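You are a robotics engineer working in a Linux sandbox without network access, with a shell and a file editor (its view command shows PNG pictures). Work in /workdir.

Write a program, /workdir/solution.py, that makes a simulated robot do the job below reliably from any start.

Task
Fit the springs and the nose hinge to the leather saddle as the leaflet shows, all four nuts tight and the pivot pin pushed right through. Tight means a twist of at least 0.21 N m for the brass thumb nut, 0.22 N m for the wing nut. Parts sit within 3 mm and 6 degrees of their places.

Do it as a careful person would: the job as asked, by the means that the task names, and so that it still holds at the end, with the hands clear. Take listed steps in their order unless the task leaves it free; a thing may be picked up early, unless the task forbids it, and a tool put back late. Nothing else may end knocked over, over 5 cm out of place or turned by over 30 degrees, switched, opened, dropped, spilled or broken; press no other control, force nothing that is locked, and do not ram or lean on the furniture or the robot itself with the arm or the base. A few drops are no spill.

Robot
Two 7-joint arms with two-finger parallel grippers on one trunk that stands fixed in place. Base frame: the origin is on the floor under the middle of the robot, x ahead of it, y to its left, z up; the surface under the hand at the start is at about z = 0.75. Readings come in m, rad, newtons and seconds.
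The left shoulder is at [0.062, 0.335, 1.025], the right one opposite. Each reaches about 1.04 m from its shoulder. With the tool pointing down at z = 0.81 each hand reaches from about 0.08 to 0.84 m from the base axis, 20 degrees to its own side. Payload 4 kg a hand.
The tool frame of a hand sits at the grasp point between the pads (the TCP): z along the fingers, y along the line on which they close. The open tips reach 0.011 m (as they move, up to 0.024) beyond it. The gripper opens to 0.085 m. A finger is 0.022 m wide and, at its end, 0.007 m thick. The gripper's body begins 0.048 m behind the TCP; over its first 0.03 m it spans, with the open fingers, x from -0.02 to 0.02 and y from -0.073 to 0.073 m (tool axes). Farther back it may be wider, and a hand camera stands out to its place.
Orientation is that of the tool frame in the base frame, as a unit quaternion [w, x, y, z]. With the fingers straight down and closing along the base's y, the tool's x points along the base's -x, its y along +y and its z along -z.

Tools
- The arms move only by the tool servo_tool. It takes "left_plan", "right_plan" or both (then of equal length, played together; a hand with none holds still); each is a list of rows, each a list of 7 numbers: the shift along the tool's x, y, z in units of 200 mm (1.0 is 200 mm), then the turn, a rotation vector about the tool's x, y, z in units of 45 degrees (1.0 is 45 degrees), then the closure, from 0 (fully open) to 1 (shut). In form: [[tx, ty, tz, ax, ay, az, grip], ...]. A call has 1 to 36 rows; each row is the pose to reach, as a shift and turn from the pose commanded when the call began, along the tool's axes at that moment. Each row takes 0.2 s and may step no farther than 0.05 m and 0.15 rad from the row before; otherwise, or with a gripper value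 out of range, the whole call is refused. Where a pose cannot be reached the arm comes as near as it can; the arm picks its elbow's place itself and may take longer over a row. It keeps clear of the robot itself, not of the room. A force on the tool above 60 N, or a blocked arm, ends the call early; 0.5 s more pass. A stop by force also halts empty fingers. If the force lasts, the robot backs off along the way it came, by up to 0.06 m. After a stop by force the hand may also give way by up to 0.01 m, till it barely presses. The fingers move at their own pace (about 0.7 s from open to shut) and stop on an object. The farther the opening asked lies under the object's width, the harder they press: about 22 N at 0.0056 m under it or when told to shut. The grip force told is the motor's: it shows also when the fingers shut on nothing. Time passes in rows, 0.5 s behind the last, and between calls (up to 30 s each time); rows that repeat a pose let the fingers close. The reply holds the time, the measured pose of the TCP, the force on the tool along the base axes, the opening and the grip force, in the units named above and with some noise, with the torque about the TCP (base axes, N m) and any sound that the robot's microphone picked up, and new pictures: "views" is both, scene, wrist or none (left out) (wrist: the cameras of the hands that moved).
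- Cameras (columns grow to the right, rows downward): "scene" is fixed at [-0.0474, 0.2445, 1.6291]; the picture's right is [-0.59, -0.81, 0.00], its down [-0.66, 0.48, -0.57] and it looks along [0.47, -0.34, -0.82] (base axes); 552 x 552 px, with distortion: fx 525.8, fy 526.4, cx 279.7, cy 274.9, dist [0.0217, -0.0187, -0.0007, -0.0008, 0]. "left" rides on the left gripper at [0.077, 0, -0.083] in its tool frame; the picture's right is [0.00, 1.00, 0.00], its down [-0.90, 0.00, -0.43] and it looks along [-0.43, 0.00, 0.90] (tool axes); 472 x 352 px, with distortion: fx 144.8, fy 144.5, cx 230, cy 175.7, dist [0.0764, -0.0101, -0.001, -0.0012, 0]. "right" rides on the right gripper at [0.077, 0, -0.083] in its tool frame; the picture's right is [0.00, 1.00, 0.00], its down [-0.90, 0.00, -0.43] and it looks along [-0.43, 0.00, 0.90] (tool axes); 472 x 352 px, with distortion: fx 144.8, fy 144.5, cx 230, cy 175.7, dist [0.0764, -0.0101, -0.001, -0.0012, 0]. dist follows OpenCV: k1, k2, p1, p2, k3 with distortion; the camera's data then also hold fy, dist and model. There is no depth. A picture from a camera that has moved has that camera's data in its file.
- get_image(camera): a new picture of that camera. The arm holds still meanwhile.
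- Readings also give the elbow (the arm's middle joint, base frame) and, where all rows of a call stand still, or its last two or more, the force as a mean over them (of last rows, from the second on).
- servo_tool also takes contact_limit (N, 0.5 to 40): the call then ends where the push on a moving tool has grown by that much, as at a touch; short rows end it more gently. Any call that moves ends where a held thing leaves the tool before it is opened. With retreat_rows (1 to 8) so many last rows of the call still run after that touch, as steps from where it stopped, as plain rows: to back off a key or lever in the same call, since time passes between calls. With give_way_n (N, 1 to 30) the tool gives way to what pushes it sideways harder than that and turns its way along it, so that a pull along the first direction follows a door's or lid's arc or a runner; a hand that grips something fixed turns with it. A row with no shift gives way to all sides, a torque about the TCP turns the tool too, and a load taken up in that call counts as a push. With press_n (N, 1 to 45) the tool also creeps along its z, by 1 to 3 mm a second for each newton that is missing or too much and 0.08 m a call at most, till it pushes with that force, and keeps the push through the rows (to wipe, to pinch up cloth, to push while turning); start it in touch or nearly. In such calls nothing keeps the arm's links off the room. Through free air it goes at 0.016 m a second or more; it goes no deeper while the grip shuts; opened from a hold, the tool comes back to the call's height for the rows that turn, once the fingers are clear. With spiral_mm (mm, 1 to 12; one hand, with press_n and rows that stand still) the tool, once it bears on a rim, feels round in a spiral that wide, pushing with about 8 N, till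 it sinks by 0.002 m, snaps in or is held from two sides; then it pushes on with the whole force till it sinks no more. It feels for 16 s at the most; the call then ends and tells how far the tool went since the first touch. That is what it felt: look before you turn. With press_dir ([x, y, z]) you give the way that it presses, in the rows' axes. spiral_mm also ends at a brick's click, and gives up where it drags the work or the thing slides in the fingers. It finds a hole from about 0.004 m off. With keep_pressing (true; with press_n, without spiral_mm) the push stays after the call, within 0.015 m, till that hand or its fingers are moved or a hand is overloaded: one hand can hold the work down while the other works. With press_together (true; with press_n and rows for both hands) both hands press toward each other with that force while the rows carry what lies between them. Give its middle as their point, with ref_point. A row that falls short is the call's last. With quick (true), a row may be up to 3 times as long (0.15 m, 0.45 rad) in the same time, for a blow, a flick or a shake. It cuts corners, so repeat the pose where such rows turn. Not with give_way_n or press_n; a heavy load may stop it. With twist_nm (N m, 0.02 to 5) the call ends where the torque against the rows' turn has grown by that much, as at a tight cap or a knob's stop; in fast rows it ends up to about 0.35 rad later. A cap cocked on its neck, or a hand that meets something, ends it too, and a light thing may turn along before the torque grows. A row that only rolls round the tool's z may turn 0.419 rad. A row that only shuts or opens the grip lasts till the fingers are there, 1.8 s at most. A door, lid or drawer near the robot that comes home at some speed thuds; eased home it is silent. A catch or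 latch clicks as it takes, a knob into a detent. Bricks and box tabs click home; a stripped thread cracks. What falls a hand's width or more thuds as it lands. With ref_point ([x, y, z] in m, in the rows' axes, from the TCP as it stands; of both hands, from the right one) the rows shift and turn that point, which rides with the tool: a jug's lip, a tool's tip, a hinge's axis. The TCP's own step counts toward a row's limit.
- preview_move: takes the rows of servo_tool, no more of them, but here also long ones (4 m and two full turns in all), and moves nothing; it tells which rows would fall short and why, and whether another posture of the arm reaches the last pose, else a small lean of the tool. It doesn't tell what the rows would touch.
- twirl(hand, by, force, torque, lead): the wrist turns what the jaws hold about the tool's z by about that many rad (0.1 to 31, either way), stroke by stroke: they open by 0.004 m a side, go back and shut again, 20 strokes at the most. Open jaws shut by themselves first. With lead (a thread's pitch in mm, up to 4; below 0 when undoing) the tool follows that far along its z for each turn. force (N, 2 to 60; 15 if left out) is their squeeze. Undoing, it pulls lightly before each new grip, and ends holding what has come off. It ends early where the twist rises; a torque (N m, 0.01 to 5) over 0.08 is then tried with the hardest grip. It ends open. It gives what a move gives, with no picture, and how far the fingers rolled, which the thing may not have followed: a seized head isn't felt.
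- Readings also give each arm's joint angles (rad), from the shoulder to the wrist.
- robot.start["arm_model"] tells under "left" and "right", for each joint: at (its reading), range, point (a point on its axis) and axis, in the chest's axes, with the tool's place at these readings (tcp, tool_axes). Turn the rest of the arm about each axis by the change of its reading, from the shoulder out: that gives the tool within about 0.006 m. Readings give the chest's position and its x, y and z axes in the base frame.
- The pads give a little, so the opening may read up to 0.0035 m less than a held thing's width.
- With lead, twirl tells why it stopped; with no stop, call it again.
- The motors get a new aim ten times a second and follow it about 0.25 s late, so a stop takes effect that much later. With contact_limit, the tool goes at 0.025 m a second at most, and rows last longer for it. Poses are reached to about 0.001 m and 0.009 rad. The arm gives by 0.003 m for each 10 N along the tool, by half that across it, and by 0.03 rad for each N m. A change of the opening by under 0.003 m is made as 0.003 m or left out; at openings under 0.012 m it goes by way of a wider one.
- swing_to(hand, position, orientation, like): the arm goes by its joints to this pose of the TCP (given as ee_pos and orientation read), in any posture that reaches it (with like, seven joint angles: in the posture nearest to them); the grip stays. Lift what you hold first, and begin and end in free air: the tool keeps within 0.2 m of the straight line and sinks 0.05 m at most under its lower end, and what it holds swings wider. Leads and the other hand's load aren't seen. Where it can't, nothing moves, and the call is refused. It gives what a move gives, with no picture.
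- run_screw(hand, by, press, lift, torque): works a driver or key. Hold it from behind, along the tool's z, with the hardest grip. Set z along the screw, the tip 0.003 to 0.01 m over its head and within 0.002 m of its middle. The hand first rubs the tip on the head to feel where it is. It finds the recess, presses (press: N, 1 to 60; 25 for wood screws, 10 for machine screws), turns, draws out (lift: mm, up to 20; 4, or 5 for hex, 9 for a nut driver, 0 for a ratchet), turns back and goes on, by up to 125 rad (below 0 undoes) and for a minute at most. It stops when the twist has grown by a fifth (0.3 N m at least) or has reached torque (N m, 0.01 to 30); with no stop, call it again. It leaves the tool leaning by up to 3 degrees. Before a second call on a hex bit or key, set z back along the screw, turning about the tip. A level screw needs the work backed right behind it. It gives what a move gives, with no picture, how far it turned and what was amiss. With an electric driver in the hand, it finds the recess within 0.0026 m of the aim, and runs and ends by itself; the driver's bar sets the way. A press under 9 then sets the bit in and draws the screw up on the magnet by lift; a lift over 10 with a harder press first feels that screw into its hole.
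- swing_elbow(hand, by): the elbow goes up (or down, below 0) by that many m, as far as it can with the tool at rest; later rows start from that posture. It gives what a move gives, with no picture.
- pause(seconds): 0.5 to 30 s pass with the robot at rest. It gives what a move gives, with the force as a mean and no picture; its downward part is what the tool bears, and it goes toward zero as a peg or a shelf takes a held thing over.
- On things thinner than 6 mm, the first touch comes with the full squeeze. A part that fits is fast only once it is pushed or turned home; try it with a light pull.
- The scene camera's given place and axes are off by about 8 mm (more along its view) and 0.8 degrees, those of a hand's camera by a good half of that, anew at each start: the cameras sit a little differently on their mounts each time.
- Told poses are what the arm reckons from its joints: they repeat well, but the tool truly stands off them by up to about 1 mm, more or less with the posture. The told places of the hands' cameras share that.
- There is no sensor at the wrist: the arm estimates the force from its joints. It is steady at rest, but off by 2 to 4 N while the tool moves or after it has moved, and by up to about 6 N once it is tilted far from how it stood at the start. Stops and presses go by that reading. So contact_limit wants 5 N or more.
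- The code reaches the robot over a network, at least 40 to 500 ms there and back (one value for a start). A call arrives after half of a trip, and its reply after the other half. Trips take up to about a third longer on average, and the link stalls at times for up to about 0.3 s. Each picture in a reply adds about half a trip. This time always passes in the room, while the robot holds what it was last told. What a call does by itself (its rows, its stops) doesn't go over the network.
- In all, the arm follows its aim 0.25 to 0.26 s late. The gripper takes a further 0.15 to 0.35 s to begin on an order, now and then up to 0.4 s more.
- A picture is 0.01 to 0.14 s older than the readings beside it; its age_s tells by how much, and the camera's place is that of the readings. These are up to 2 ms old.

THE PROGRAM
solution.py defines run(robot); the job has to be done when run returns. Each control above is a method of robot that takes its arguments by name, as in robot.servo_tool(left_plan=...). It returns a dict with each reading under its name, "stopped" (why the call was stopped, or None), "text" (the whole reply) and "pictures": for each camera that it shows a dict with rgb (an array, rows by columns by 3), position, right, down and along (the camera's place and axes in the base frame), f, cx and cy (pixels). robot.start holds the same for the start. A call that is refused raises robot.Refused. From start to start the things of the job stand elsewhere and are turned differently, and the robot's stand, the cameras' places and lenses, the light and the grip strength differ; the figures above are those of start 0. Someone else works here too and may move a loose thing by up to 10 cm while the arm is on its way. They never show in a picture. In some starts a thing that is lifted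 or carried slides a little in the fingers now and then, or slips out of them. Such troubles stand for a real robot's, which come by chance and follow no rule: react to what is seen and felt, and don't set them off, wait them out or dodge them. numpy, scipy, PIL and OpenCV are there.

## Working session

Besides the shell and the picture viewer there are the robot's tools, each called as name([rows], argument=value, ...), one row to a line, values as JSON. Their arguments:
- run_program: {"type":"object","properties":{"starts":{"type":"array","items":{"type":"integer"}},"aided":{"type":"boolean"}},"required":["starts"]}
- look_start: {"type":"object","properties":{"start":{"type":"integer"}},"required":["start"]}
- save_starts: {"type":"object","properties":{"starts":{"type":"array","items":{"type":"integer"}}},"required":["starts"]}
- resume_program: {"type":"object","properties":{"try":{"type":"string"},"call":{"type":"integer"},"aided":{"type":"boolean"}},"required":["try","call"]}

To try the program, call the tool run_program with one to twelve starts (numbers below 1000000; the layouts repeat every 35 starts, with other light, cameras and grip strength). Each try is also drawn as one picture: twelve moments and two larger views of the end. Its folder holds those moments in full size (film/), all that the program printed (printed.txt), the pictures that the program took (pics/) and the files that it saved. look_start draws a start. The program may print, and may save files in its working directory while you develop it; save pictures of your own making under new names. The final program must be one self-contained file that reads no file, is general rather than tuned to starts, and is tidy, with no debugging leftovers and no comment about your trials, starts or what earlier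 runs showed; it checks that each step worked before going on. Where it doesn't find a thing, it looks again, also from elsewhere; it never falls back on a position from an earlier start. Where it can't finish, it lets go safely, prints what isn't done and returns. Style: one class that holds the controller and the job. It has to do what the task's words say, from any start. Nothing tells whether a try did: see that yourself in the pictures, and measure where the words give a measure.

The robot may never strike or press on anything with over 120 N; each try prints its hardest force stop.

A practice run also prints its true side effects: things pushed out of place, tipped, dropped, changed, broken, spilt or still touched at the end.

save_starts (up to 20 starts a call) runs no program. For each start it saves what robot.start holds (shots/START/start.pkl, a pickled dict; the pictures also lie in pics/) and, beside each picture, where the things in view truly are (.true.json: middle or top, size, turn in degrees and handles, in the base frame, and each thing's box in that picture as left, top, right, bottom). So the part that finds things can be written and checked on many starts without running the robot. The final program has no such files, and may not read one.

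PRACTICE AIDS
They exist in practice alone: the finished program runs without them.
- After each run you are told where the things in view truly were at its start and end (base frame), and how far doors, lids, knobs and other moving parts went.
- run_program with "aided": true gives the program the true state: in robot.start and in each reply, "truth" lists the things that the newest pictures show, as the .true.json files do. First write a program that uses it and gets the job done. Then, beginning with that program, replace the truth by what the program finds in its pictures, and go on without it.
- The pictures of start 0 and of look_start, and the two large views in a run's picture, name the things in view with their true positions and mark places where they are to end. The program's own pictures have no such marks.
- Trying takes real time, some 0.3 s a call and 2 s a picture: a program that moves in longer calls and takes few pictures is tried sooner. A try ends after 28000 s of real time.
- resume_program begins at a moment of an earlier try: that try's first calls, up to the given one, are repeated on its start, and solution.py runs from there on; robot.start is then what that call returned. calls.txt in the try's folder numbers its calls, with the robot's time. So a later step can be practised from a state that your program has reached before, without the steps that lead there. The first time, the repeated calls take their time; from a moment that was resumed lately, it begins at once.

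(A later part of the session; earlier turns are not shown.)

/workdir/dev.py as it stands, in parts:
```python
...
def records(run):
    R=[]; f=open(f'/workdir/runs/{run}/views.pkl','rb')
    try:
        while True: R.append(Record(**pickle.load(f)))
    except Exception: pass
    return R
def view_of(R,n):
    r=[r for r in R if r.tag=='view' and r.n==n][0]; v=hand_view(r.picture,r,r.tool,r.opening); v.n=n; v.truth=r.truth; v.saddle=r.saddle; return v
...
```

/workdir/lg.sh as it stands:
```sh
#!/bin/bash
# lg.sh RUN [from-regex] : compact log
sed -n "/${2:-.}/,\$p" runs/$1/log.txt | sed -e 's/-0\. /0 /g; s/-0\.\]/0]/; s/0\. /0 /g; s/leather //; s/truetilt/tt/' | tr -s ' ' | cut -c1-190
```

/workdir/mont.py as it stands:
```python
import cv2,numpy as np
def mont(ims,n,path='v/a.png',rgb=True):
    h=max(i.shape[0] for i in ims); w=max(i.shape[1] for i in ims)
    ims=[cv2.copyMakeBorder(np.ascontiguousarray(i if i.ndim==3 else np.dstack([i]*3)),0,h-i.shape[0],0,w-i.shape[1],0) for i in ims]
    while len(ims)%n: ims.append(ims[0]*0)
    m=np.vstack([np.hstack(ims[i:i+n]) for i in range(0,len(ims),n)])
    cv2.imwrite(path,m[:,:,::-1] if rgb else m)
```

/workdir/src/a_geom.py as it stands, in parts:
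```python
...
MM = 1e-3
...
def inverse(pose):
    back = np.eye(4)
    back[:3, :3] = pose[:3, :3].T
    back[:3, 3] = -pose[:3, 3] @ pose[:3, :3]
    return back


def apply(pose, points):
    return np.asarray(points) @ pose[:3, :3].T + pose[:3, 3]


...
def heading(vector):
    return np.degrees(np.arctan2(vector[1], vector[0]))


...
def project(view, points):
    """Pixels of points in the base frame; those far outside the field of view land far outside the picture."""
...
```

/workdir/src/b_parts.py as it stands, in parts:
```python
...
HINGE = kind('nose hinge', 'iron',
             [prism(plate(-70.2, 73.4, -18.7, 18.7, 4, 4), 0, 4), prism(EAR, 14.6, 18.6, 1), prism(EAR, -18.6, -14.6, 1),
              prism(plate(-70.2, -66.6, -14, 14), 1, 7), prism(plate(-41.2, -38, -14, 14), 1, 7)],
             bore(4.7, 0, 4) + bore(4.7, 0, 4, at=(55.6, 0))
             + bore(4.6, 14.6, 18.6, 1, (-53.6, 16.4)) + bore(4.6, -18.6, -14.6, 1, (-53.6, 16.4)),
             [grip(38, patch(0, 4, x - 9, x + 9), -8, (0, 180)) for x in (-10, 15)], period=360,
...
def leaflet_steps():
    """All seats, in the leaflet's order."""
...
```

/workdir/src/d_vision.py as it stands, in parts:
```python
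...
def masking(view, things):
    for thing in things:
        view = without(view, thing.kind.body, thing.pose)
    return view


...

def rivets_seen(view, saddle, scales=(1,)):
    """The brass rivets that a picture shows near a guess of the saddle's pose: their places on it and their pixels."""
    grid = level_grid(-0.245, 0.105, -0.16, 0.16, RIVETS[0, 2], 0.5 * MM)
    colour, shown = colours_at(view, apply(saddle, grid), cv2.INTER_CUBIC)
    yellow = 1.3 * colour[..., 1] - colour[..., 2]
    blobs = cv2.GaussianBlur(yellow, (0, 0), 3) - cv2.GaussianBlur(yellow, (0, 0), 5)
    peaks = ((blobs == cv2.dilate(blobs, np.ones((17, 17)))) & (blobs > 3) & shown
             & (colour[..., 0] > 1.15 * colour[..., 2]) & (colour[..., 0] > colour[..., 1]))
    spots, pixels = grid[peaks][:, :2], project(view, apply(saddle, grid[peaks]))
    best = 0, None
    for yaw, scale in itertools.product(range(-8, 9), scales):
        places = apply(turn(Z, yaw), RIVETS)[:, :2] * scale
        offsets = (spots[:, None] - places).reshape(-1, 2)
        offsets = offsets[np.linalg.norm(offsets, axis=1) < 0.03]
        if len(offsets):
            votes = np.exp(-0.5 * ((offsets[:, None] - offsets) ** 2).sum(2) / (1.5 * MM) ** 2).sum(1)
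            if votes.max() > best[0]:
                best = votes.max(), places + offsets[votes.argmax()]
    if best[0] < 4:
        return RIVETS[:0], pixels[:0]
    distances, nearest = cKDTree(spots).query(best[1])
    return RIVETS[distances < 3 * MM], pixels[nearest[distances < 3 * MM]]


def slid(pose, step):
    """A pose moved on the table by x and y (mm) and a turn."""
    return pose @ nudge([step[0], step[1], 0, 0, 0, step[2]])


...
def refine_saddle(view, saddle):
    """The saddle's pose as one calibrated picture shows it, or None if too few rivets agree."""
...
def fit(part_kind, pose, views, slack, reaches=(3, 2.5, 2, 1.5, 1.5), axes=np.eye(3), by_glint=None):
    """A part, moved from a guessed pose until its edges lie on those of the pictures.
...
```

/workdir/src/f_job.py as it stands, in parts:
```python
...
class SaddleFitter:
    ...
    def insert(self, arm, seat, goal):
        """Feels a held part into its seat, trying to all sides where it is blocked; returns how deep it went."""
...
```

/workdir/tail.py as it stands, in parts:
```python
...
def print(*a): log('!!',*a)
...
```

View /workdir/v/a.png

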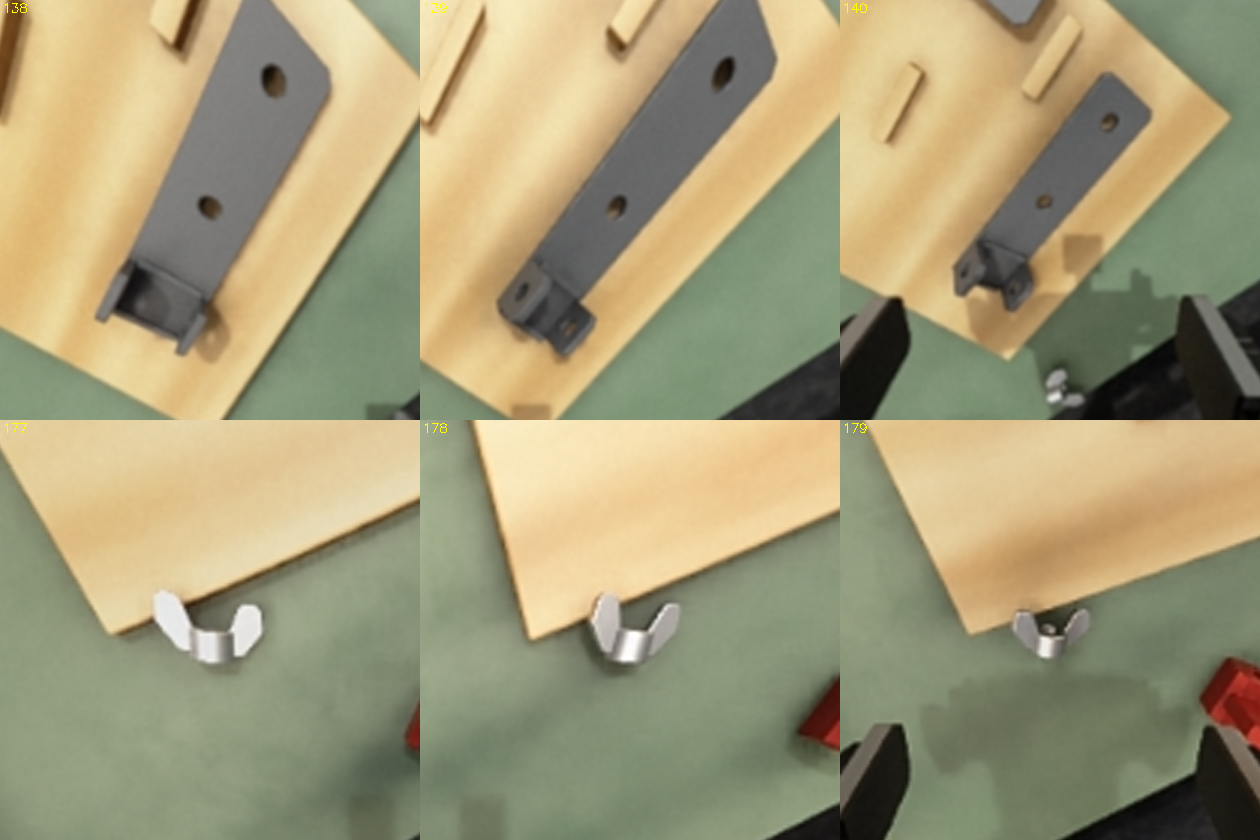

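```bash
cd /workdir; ./lg.sh 034_start41 "SEAT 9" | awk '/push insert/{n++; if(n>5 && n%6) next} !/push insert/{n=0} {print}' | head -120 | cut -c1-120
```

```text
494 1167 SEAT 9 spring on the right long stud real 1341
505 1198 pinpoint spring 0.56 [813.2 64.4 783. ] tilt 0 roll 0 err[ 0.2 -0.6 -1. ] tt 0 pic 86
505 1198 plan spring left seat tilt 30/30 cost -2 spare 14 fall 0 w38
510 1223 push take short -0.4 calls 1 [ 0.6 0.6 -0.7]
512 1227 held 36.5 31.8
514 1229 refused swing_to it found no way there; nothing moved
515 1229 refused swing_to it found no way there; nothing moved
518 1238 refused swing_to it found no way there; nothing moved
520 1244 refused swing_to it found no way there; nothing moved
524 1251 inhand [-0.8 1.4 0.6 1.6] pic 88
524 1251 saddle [ 0.8 0.2 0 ]
528 1276 push insert short 1.7 calls 3 [0.6 0.9 1.4]
531 1278 fit is_seated 0.34 [ 0.9 -0.1 0.2 -1.2 -2.2 0.9] pic 89
531 1278 fit is_seated 0.32 [-0.1 -0.9 0.3 -2.1 1. 0.5] pic 89
531 1278 fit is_seated 0.31 [-1. 0.2 0.2 0.8 1.9 0 ] pic 89
531 1278 fit is_seated 0.34 [ 0.2 1. 0.2 2. -0.8 0.1] pic 89
531 1278 SEAT 10 spring on the left long stud real 1435
542 1311 pinpoint spring 0.49 [819.4 138.3 783. ] tilt 0 roll -0 err[ 0.4 -0.7 -1. ] tt 0 pic 92
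542 1311 plan spring left seat tilt 20/20 cost -7 spare 14 fall 0 w38
547 1333 push take short -0.5 calls 1 [0.7 0.1 0.9]
549 1336 held 36.7 31.4
553 1342 inhand [ 1.1 0 -0.9 0.3] pic 94
553 1342 saddle [-0.8 -0.5 0.1]
558 1369 push insert short 3.0 calls 4 [ 0.7 -0.4 0.7]
561 1371 fit is_seated 0.49 [ 0.1 -0.1 0.7 0.3 -0.1 -0.1] pic 95
561 1371 fit is_seated 0.49 [-0.1 -0.1 0.7 -0.1 -0.3 -0.1] pic 95
561 1371 fit is_seated 0.49 [-0.1 0.1 0.7 -0.3 0.1 -0.1] pic 95
561 1371 fit is_seated 0.49 [ 0.1 0.1 0.7 0.1 0.3 -0.1] pic 95
561 1371 SEAT 11 spring cup on the right long stud real 1527
572 1393 pinpoint spring cup 0.61 [647.6 108.4 767. ] tilt 0 roll 0 err[ 0.6 -0.6 0 ] tt 0 pic 98
572 1393 plan spring cup left seat tilt 30/30 cost -1 spare 14 fall 8 w41
576 1410 !! spring cup on the right long stud: the spring cup seems to have moved.
586 1434 pinpoint spring cup 0.60 [647.6 108.5 767. ] tilt 0 roll -0 err[ 0.6 -0.5 0 ] tt 0 pic 102
586 1434 plan spring cup left seat tilt 30/30 cost -1 spare 14 fall 8 w41
590 1455 push take short 0.2 calls 1 [ 0.3 -0.2 1.4]
592 1459 held 42.0 31.5
596 1467 inhand [0.9 1.8 2.3 0.6] pic 103
596 1467 saddle [ 0.9 0.7 -0.1]
598 1475 push insert short -0.4 calls 1 [ 0.8 -0.4 0.3]
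601 1478 fit is_seated 0.54 [-0.9 0.1 0.7 -0.4 0.5 -0.6] pic 104
601 1478 SEAT 12 spring cup on the left long stud real 1640
612 1503 pinpoint spring cup 0.53 [553.9 355. 757. ] tilt 0 roll -0 err[0.9 0 0 ] tt 0 pic 107
612 1503 plan spring cup left seat tilt 10/10 cost -12 spare 14 fall 4 w41
617 1523 push take short -0.5 calls 1 [ 1.5 -0.6 0.9]
619 1527 held 41.3 31.2
623 1539 inhand None pic 109
623 1539 saddle [-0.8 -0.8 0.1]
627 1547 push insert short 41.4 calls 3 [0.2 1.1 0.9]
631 1553 push insert short 41.4 calls 2 [0.4 0.4 1.3]
635 1559 push insert short 41.4 calls 2 [ 0.5 -0.7 1.5]
639 1566 push insert short 41.7 calls 2 [ 0.5 -0.1 0.7]
644 1581 push insert short 4.7 calls 3 [ 2.1 -0.7 2.1]
648 1587 push insert short 4.6 calls 2 [0.7 0.6 0.5]
672 1623 push insert short 4.7 calls 2 [ 0.4 -3.4 1.2]
696 1661 push insert short 4.9 calls 2 [1.5 0.9 1.6]
720 1696 push insert short 4.9 calls 2 [-1.5 -1.4 0.7]
743 1732 push insert short 4.7 calls 1 [ 3.8 -1.3 4. ]
767 1768 push insert short 4.9 calls 2 [0.2 3.8 1.5]
774 1777 !! spring cup on the left long stud: the spring cup on the left long stud does not go in.
778 1784 inhand None pic 110
779 1785 stop servo_tool stopped in row 1 (left hand): the held thing left the tool; the commanded pose is now the measu
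780 1786 !! While withdrawing: the spring cup slipped out of the fingers.
790 1799 saddle [-0.3 1. 0.2]
790 1799 fit is_seated 0.13 [-1.6 -0.6 2.4 -2.9 5.8 -0.1] pic 113
808 1822 pinpoint spring cup 0.62 [712.1 97.2 767. ] tilt 0 roll -0 err[ 1.1 -0.8 0 ] tt 0 pic 119
808 1822 plan spring cup left seat tilt 10/10 cost -13 spare 14 fall 4 w41
813 1836 push take short 0.3 calls 1 [1.5 0.3 0.7]
815 1840 held 41.5 31.7
819 1846 inhand [0.3 0.2 0.6 0.5] pic 121
819 1846 saddle [0.2 0 0.1]
821 1855 push insert short -0.4 calls 1 [0.7 1.1 0.8]
824 1858 fit is_seated 0.34 [ 1.7 -0.3 2.7 -0.9 -3.8 -0.1] pic 122
835 1873 saddle [-0.4 0.2 -0.2]
835 1873 fit is_seated 0.25 [ 0.2 -0.2 1.3 -0.8 -2.6 0.6] pic 125
835 1873 SEAT 13 washer on the right long stud real 2352
844 1892 pinpoint washer 0.66 [590.6 169.8 769.2] tilt 0 roll 0 err[ 0.6 -0.2 -0.8] tt 0 pic 128
844 1892 plan washer left seat tilt 30/30 cost 0 spare 14 fall 8 w28
849 1917 push take short 0.8 calls 1 [0.6 1.1 0.8]
851 1920 held 26.7 31.6
855 1929 inhand [-1.9 1.2 1. 0.1] pic 130
855 1929 saddle [ 1.3 0.7 -0.1]
857 1935 push insert short 1.3 calls 1 [4. 0.1 1.8]
860 1938 fit is_seated 0.50 [-0.3 0.4 0.4 -0.6 -0.8 0.1] pic 131
860 1938 SEAT 14 washer on the left long stud real 2416
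871 1967 pinpoint washer 0.66 [525.6 169.9 769.8] tilt 0 roll 0 err[ 0.6 -0.1 -0.2] tt 0 pic 134
871 1967 plan washer left seat tilt 10/10 cost -11 spare 14 fall 8 w28
876 1987 push take short -0.1 calls 1 [1.6 0.6 0.8]
878 1990 held 27.2 31.2
882 1999 inhand [-0.6 0.3 0.6 0.3] pic 136
882 1999 saddle [-0.9 -0.9 0.2]
884 2005 push insert short 0.9 calls 1 [0.1 0.9 0.2]
887 2008 fit is_seated 0.44 [-0.4 -0.3 0 1.4 2.7 0.2] pic 137
887 2008 SEAT 15 cross bar on the long studs real 2481
898 2027 pinpoint cross bar 0.51 [ 757.1 -526.4 771.2] tilt 23 roll 23 err[-1.9 1.6 1.2] tt 24 pic 140
898 2027 plan cross bar right seat tilt 7/30 cost 24 spare 14 fall 0 w8
905 2046 push take short 0.7 calls 1 [0.9 0 0.2]
907 2050 held 8.0 32.0
911 2056 inhand [ 0.8 0.1 -0.1 2.4] pic 142
911 2056 saddle [-0.2 -0.1 0 ]
914 2062 push insert short 21.2 calls 2 [ 0.2 -0.4 1.2]
918 2067 push insert short 20.6 calls 2 [ 0.9 -1.1 -2.8]
922 2073 push insert short 21.0 calls 2 [-0.7 1.2 -0.2]
927 2080 push insert short 19.9 calls 3 [-1. 0.4 -2.3]
931 2085 push insert short 21.0 calls 2 [ 0.3 1.8 -0.7]
935 2091 push insert short 21.2 calls 2 [0.5 0.6 0.4]
959 2128 push insert short 4.0 calls 2 [-1.2 -1.6 -3.3]
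970 2142 fit is_seated 0.57 [-0.3 -1.1 0.5 0 0.2 0 ] pic 143
970 2142 SEAT 16 thumb nut on the right long stud real 2766
981 2167 pinpoint thumb nut 0.45 [657.6 246.7 767.5] tilt 0 roll -0 err[ 0.6 -0.3 0.5] tt 0 pic 146
981 2167 plan thumb nut left down [560.2 -7.6 750 ] 0 tilt 0/0 cost -13 spare 14 fall 0 w28
986 2183 push take short 0.1 calls 1 [1. 0.6 1.1]
988 2186 held 27.2 31.8
992 2192 inhand [-0.9 2.1 1.2 0.2] pic 148
995 2200 push put_down short 6.9 calls 2 [1.6 1.1 1.7]
1011 2227 pinpoint thumb nut 0.56 [556.8 -6. 757.5] tilt 0 roll 0 err[-1.2 1. 0.5] tt 0 pic 151
1011 2227 plan thumb nut right seat tilt 0/0 cost -15 spare 14 fall 0 w28
1016 2236 push take short -0.3 calls 1 [ 0.2 -0.3 -1.2]
1018 2240 held 27.2 32.4
1020 2242 refused swing_to it found no way there; nothing moved
1021 2242 refused swing_to it found no way there; nothing moved
```

```bash
cd /workdir; cat > /tmp/q3.py <<'EOF'
import sys; sys.path.insert(0,'/workdir')
from dev import *
seats=leaflet_steps()
run='034_start58'; R=records(run)
for r in [r for r in R if r.tag=='is_seated' and r.kind=='pivot block'][:6]:
    vs=[view_of(R,n) for n in r.pics]; Ss=[refine_saddle(v,v.saddle) for v in vs]; S=Ss[0]
    vs=[masking(v,[Record(kind=s.kind,pose=S@s.pose) for s in seats[5:7]]) for v in vs]
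    h=fit(HINGE,S@seats[4].pose,vs,(2,2,.3,.3,.3,2))
    print(r.pics,f'{h.score:.2f}','clevis',[apply(inverse(S)@h.pose,np.array([-53.6,0,16.4])*MM)*1e3 for S in Ss if S is not None],'yaw',round(heading((inverse(S)@h.pose)[:,0]),1))
print([t for t in vs[0].truth if t['name']=='nose hinge'])
EOF
python /tmp/q3.py; sed -n 1,75p src/a_geom.py
```

```text
[71, 72, 73] 0.38 clevis [array([-187.63,    0.62,   79.47]), array([-187.86,    0.78,   79.47]), array([-187.86,    0.71,   79.47])] yaw -0.8
[80, 81, 82] 0.47 clevis [array([-187.76,    1.63,   79.59]), array([-187.62,    2.09,   79.59]), array([-187.66,    2.  ,   79.59])] yaw -0.9
[89, 90, 91] 0.39 clevis [array([-187.53,    0.4 ,   79.27]), array([-187.79,    0.12,   79.27])] yaw 0.2
"""Fits the nose hinge and the springs to a leather saddle, in the order of its leaflet.

Parts are found by fitting solid models of them to the pictures of the hand cameras.
Poses are 4 x 4 matrices in metres; drawings of parts are in millimetres, angles in degrees.
"""
import functools
import itertools
from types import SimpleNamespace as Record

import cv2
import numpy as np
from scipy.optimize import least_squares
from scipy.spatial import ConvexHull, cKDTree
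from scipy.spatial.transform import Rotation

MM = 1e-3
TABLE = 0.75
X, Y, Z = np.eye(3)


# ---------------------------------------------------------------- poses

def shift(*offset):
    pose = np.eye(4)
    pose[:3, 3] = np.ravel(offset)
    return pose


def turn(axis, degrees):
    pose = np.eye(4)
    pose[:3, :3] = cv2.Rodrigues(np.asarray(axis, float) * np.radians(degrees))[0]
    return pose


def nudge(step):
    """The pose of a small step: three shifts in mm and a rotation vector in degrees."""
    return shift(np.asarray(step[:3]) * MM) @ turn(step[3:], 1)


def step_between(a, b):
    """The step for which a @ nudge(step) is b."""
    change = inverse(a) @ b
    return np.r_[change[:3, 3] / MM, Rotation.from_matrix(change[:3, :3]).as_rotvec(degrees=True)]


def inverse(pose):
    back = np.eye(4)
    back[:3, :3] = pose[:3, :3].T
    back[:3, 3] = -pose[:3, 3] @ pose[:3, :3]
    return back


def apply(pose, points):
    return np.asarray(points) @ pose[:3, :3].T + pose[:3, 3]


def unit(vectors):
    return vectors / np.maximum(np.linalg.norm(vectors, axis=-1, keepdims=True), 1e-12)


def heading(vector):
    return np.degrees(np.arctan2(vector[1], vector[0]))


def angle_between(a, b):
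    return np.degrees(np.arccos(np.clip(a @ b, -1, 1)))


def first(items):
    return items[0]


def wrap(degrees):
    return (degrees + 180) % 360 - 180
Traceback (most recent call last):
  File "/tmp/q3.py", line 7, in <module>
    vs=[masking(v,[Record(kind=s.kind,pose=S@s.pose) for s in seats[5:7]]) for v in vs]
                                           ~^~~~~~~
ValueError: matmul: Input operand 0 does not have enough dimensions (has 0, gufunc core with signature (n?,k),(k,m?)->(n?,m?) requires 1)
```

```bash
cd /workdir; cat > /tmp/q3.py <<'EOF'
import sys; sys.path.insert(0,'/workdir')
from dev import *
seats=leaflet_steps()
run='034_start58'; R=records(run); ims=[]
for n in [43,44,49,64,69,71,72,73,78,80,81,82,87,89,90,91,96,98,99]:
    v=view_of(R,n); S=refine_saddle(v,v.saddle); pl,px=rivets_seen(v,v.saddle)
    print(n,len(pl),None if S is None else (S[:2,3]*1e3,round(heading(S[:,0]),2),apply(S,[-.1878,0,0])[:2]*1e3,np.abs(project(v,apply(S,pl))-px).max(1).round(1)))
    if n in(69,71,72,73):
        im=cv2.resize(v.picture['rgb'],None,fx=1.4,fy=1.4,interpolation=cv2.INTER_CUBIC)
        for q in px: cv2.circle(im,tuple(np.round(q*1.4+.2).astype(int)),6,(0,255,255),1)
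        ims.append(im)
mont(ims,2)
EOF
python /tmp/q3.py
```

```text
43 11 (array([ 655.92, -121.22]), np.float64(0.11), array([ 468.12, -121.56]), array([0. , 0.2, 0.3, 0.8, 0.5, 0.3, 0.6, 0.4, 0.2, 0.2, 0.1]))
44 12 (array([ 656.09, -121.2 ]), np.float64(0.09), array([ 468.29, -121.5 ]), array([0. , 0.2, 0.2, 0.1, 0.4, 0.2, 0.3, 0.5, 0.1, 0.3, 0.1, 0.7]))
49 15 (array([ 656.56, -120.4 ]), np.float64(0.09), array([ 468.76, -120.69]), array([0.2, 0.5, 0.3, 0.2, 0.3, 0.1, 0.1, 0.4, 0.3, 0.3, 0.3, 0.4, 0.2, 0.4, 0.2]))
64 14 (array([ 655.65, -120.36]), np.float64(0.02), array([ 467.85, -120.43]), array([0.3, 0.1, 1.8, 0.3, 0.3, 0.4, 0.3, 0.4, 0.4, 0.4, 0.4, 0.1, 1.1, 0.2]))
69 19 (array([ 655.94, -120.42]), np.float64(-0.11), array([ 468.14, -120.05]), array([0.1, 0.2, 0.2, 0.6, 0.9, 1.2, 1.2, 0.6, 0.2, 0.1, 0.1, 0.1, 0.1, 0.4, 0.3, 0.1, 0.2, 0.1, 0.1]))
71 8 (array([ 656.14, -119.9 ]), np.float64(0.28), array([ 468.34, -120.82]), array([0.4, 0.3, 0.3, 0.1, 3.8, 1.3, 0.5, 0. ]))
72 8 (array([ 656.37, -120.94]), np.float64(0.01), array([ 468.57, -120.99]), array([0.1, 1. , 0.3, 0.2, 0.3, 0.4, 1. , 0.2]))
73 12 (array([ 656.37, -120.8 ]), np.float64(0.03), array([ 468.57, -120.91]), array([0.2, 0.1, 0.4, 0.3, 0.2, 0.1, 0.2, 0.6, 0.6, 0.2, 0.2, 0.2]))
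78 20 (array([ 655.76, -120.43]), np.float64(-0.21), array([ 467.96, -119.73]), array([0.6, 0.7, 0.7, 0.6, 1. , 1.9, 2.1, 2.5, 1.5, 0.3, 0.3, 0.1, 0.3, 0.2, 0.4, 0.4, 0.3, 0.4, 0.2, 0.2]))
80 8 (array([ 656.1 , -121.82]), np.float64(-0.37), array([ 468.31, -120.61]), array([0.1, 0.3, 0. , 0.3, 1.6, 1.8, 0.3, 0.1]))
81 8 (array([ 655.98, -120.77]), np.float64(0.09), array([ 468.18, -121.08]), array([0.5, 0.7, 0.2, 0.2, 0.6, 0.4, 0.2, 0.2]))
82 14 (array([ 656.02, -120.82]), np.float64(0.05), array([ 468.22, -120.99]), array([0.3, 0.2, 0.1, 0.2, 0.5, 0.2, 0.3, 0.3, 0.1, 0.4, 0.2, 0.3, 0.2, 0.1]))
87 19 (array([ 655.76, -120.57]), np.float64(0.07), array([ 467.96, -120.78]), array([0.2, 0.3, 0.3, 0.3, 1.1, 2.7, 2.3, 0.7, 0.4, 0.2, 0.2, 0.4, 0.2, 0.2, 0.3, 0.3, 0.3, 0.2, 0.2]))
89 6 (array([ 656.01, -122.97]), np.float64(-0.56), array([ 468.22, -121.14]), array([0.3, 0.4, 0.6, 0.2, 0.8, 0.6]))
90 6 None
91 15 (array([ 656.28, -120.38]), np.float64(0.15), array([ 468.48, -120.86]), array([0.1, 0.2, 0. , 0.1, 0.1, 0.1, 0.1, 0.2, 0.2, 0.2, 0.1, 0.3, 0. , 0.1, 0.2]))
96 15 (array([ 656.36, -120.27]), np.float64(0.26), array([ 468.56, -121.11]), array([0.5, 0.5, 0.2, 0.3, 0.1, 0.1, 0.2, 0.4, 0.4, 0.2, 0.1, 0.3, 1. , 1.3, 0.4]))
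98 0 None
99 0 None
```

View /workdir/v/a.png

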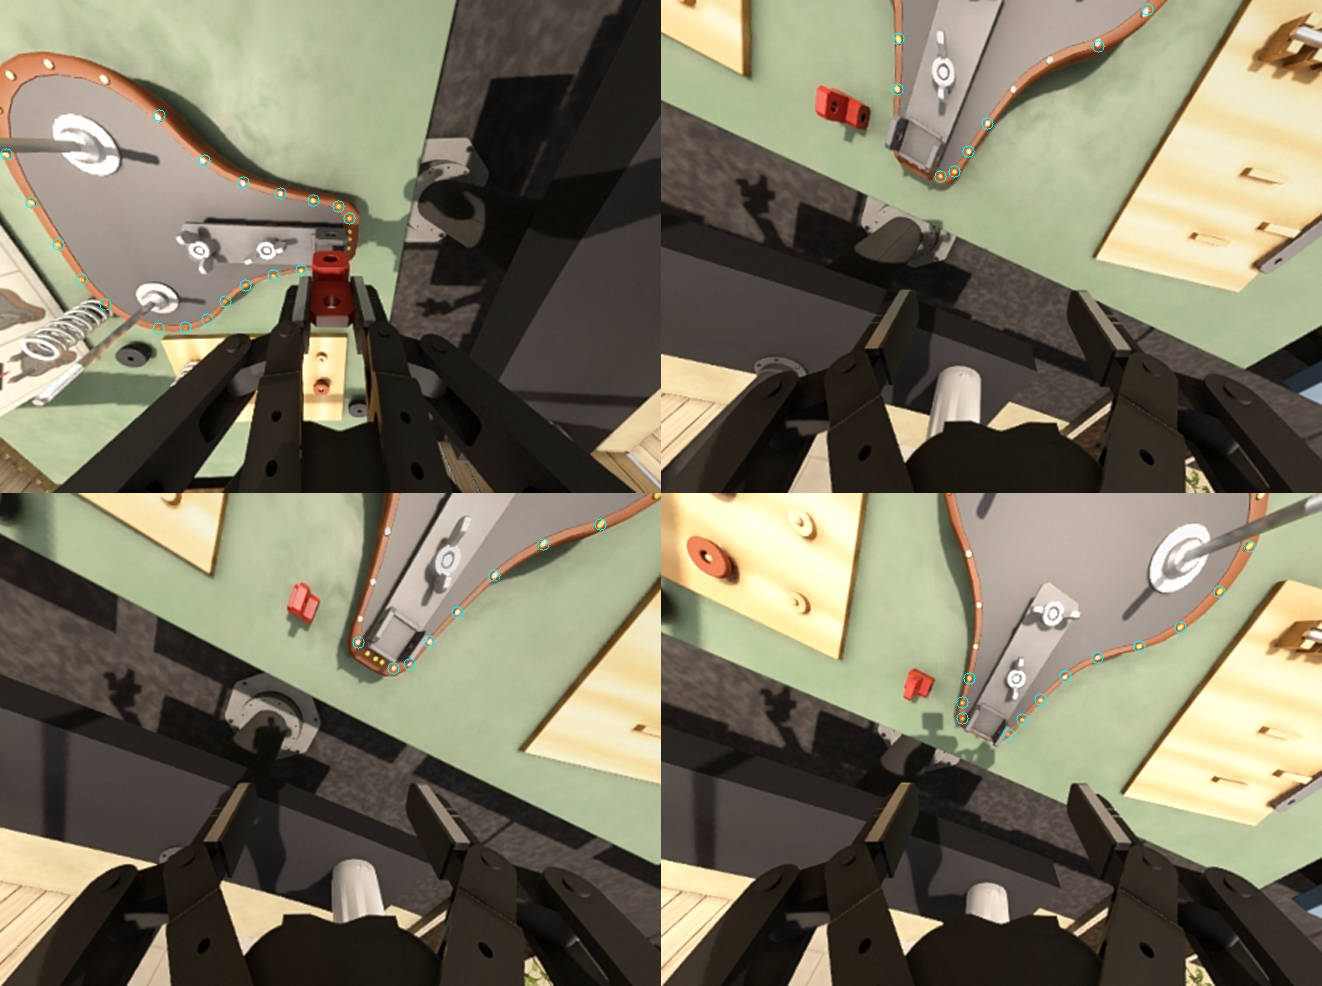

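```bash
cd /workdir; cat > /tmp/q4.py <<'EOF'
import sys; sys.path.insert(0,'/workdir')
import dev,inspect,re
from dev import *
src=open('/workdir/src/d_vision.py').read(); src=src[src.index('def rivets_seen'):src.index('def slid')]
V={'old':src}
for name,extra in (('w200x2','2 * np.maximum(colour[..., :2].min(2) - 200, 0)'),('w190x1.5','1.5 * np.maximum(colour[..., :2].min(2) - 190, 0)'),('clip','np.clip((colour[..., 0] - 200) / 50, 0, 1) * 0.7 * np.maximum(colour[..., 2] - 80, 0)')):
    V[name]=src.replace("- colour[..., 2]\n","- colour[..., 2] + "+extra+"\n").replace("(colour[..., 0] > 1.15 * colour[..., 2]) & (colour[..., 0] > colour[..., 1])","(colour[..., 0] > np.minimum(np.maximum(1.15 * colour[..., 2], colour[..., 1]), 230))")
for run in ('034_start58','034_start5','034_start41','034_start14','034_start39'):
    R=records(run); ns=[r.pics[-1] for r in R if r.tag=='is_seated']; ns=sorted(set(ns+[n-1 for n in ns]))[:16]; vs=[view_of(R,n) for n in ns]
    for name,s in V.items():
        exec(s,dev.__dict__); E=[];N=[]
        for v in vs:
            S=refine_saddle(v,v.saddle); pl,px=dev.rivets_seen(v,v.saddle); N.append(len(pl))
            if S is not None: E+=list(np.linalg.norm(project(v,apply(S,pl))-px,axis=1))
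        E=np.array(E); print(run,name,sum(N),min(N),f'median {np.median(E):.2f} >.8: {(E>.8).mean():.2f} good {(E<.8).sum()}')
EOF
python /tmp/q4.py
```

```text
034_start58 old 208 6 median 0.27 >.8: 0.07 good 187
034_start58 w200x2 225 11 median 0.26 >.8: 0.03 good 219
034_start58 w190x1.5 225 11 median 0.26 >.8: 0.03 good 219
034_start58 clip 225 11 median 0.26 >.8: 0.03 good 219
034_start5 old 65 14 median 0.38 >.8: 0.12 good 57
034_start5 w200x2 72 17 median 0.37 >.8: 0.11 good 64
034_start5 w190x1.5 73 17 median 0.39 >.8: 0.12 good 64
034_start5 clip 71 17 median 0.40 >.8: 0.13 good 62
034_start41 old 231 9 median 0.36 >.8: 0.13 good 201
034_start41 w200x2 268 10 median 0.37 >.8: 0.08 good 247
034_start41 w190x1.5 270 10 median 0.37 >.8: 0.07 good 250
034_start41 clip 270 9 median 0.37 >.8: 0.11 good 241
034_start14 old 249 7 median 0.37 >.8: 0.08 good 229
034_start14 w200x2 252 10 median 0.36 >.8: 0.09 good 230
034_start14 w190x1.5 252 10 median 0.36 >.8: 0.10 good 227
034_start14 clip 252 10 median 0.36 >.8: 0.09 good 229
034_start39 old 269 7 median 0.33 >.8: 0.04 good 257
034_start39 w200x2 286 10 median 0.33 >.8: 0.05 good 272
034_start39 w190x1.5 284 10 median 0.33 >.8: 0.06 good 268
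034_start39 clip 284 10 median 0.33 >.8: 0.06 good 266
```

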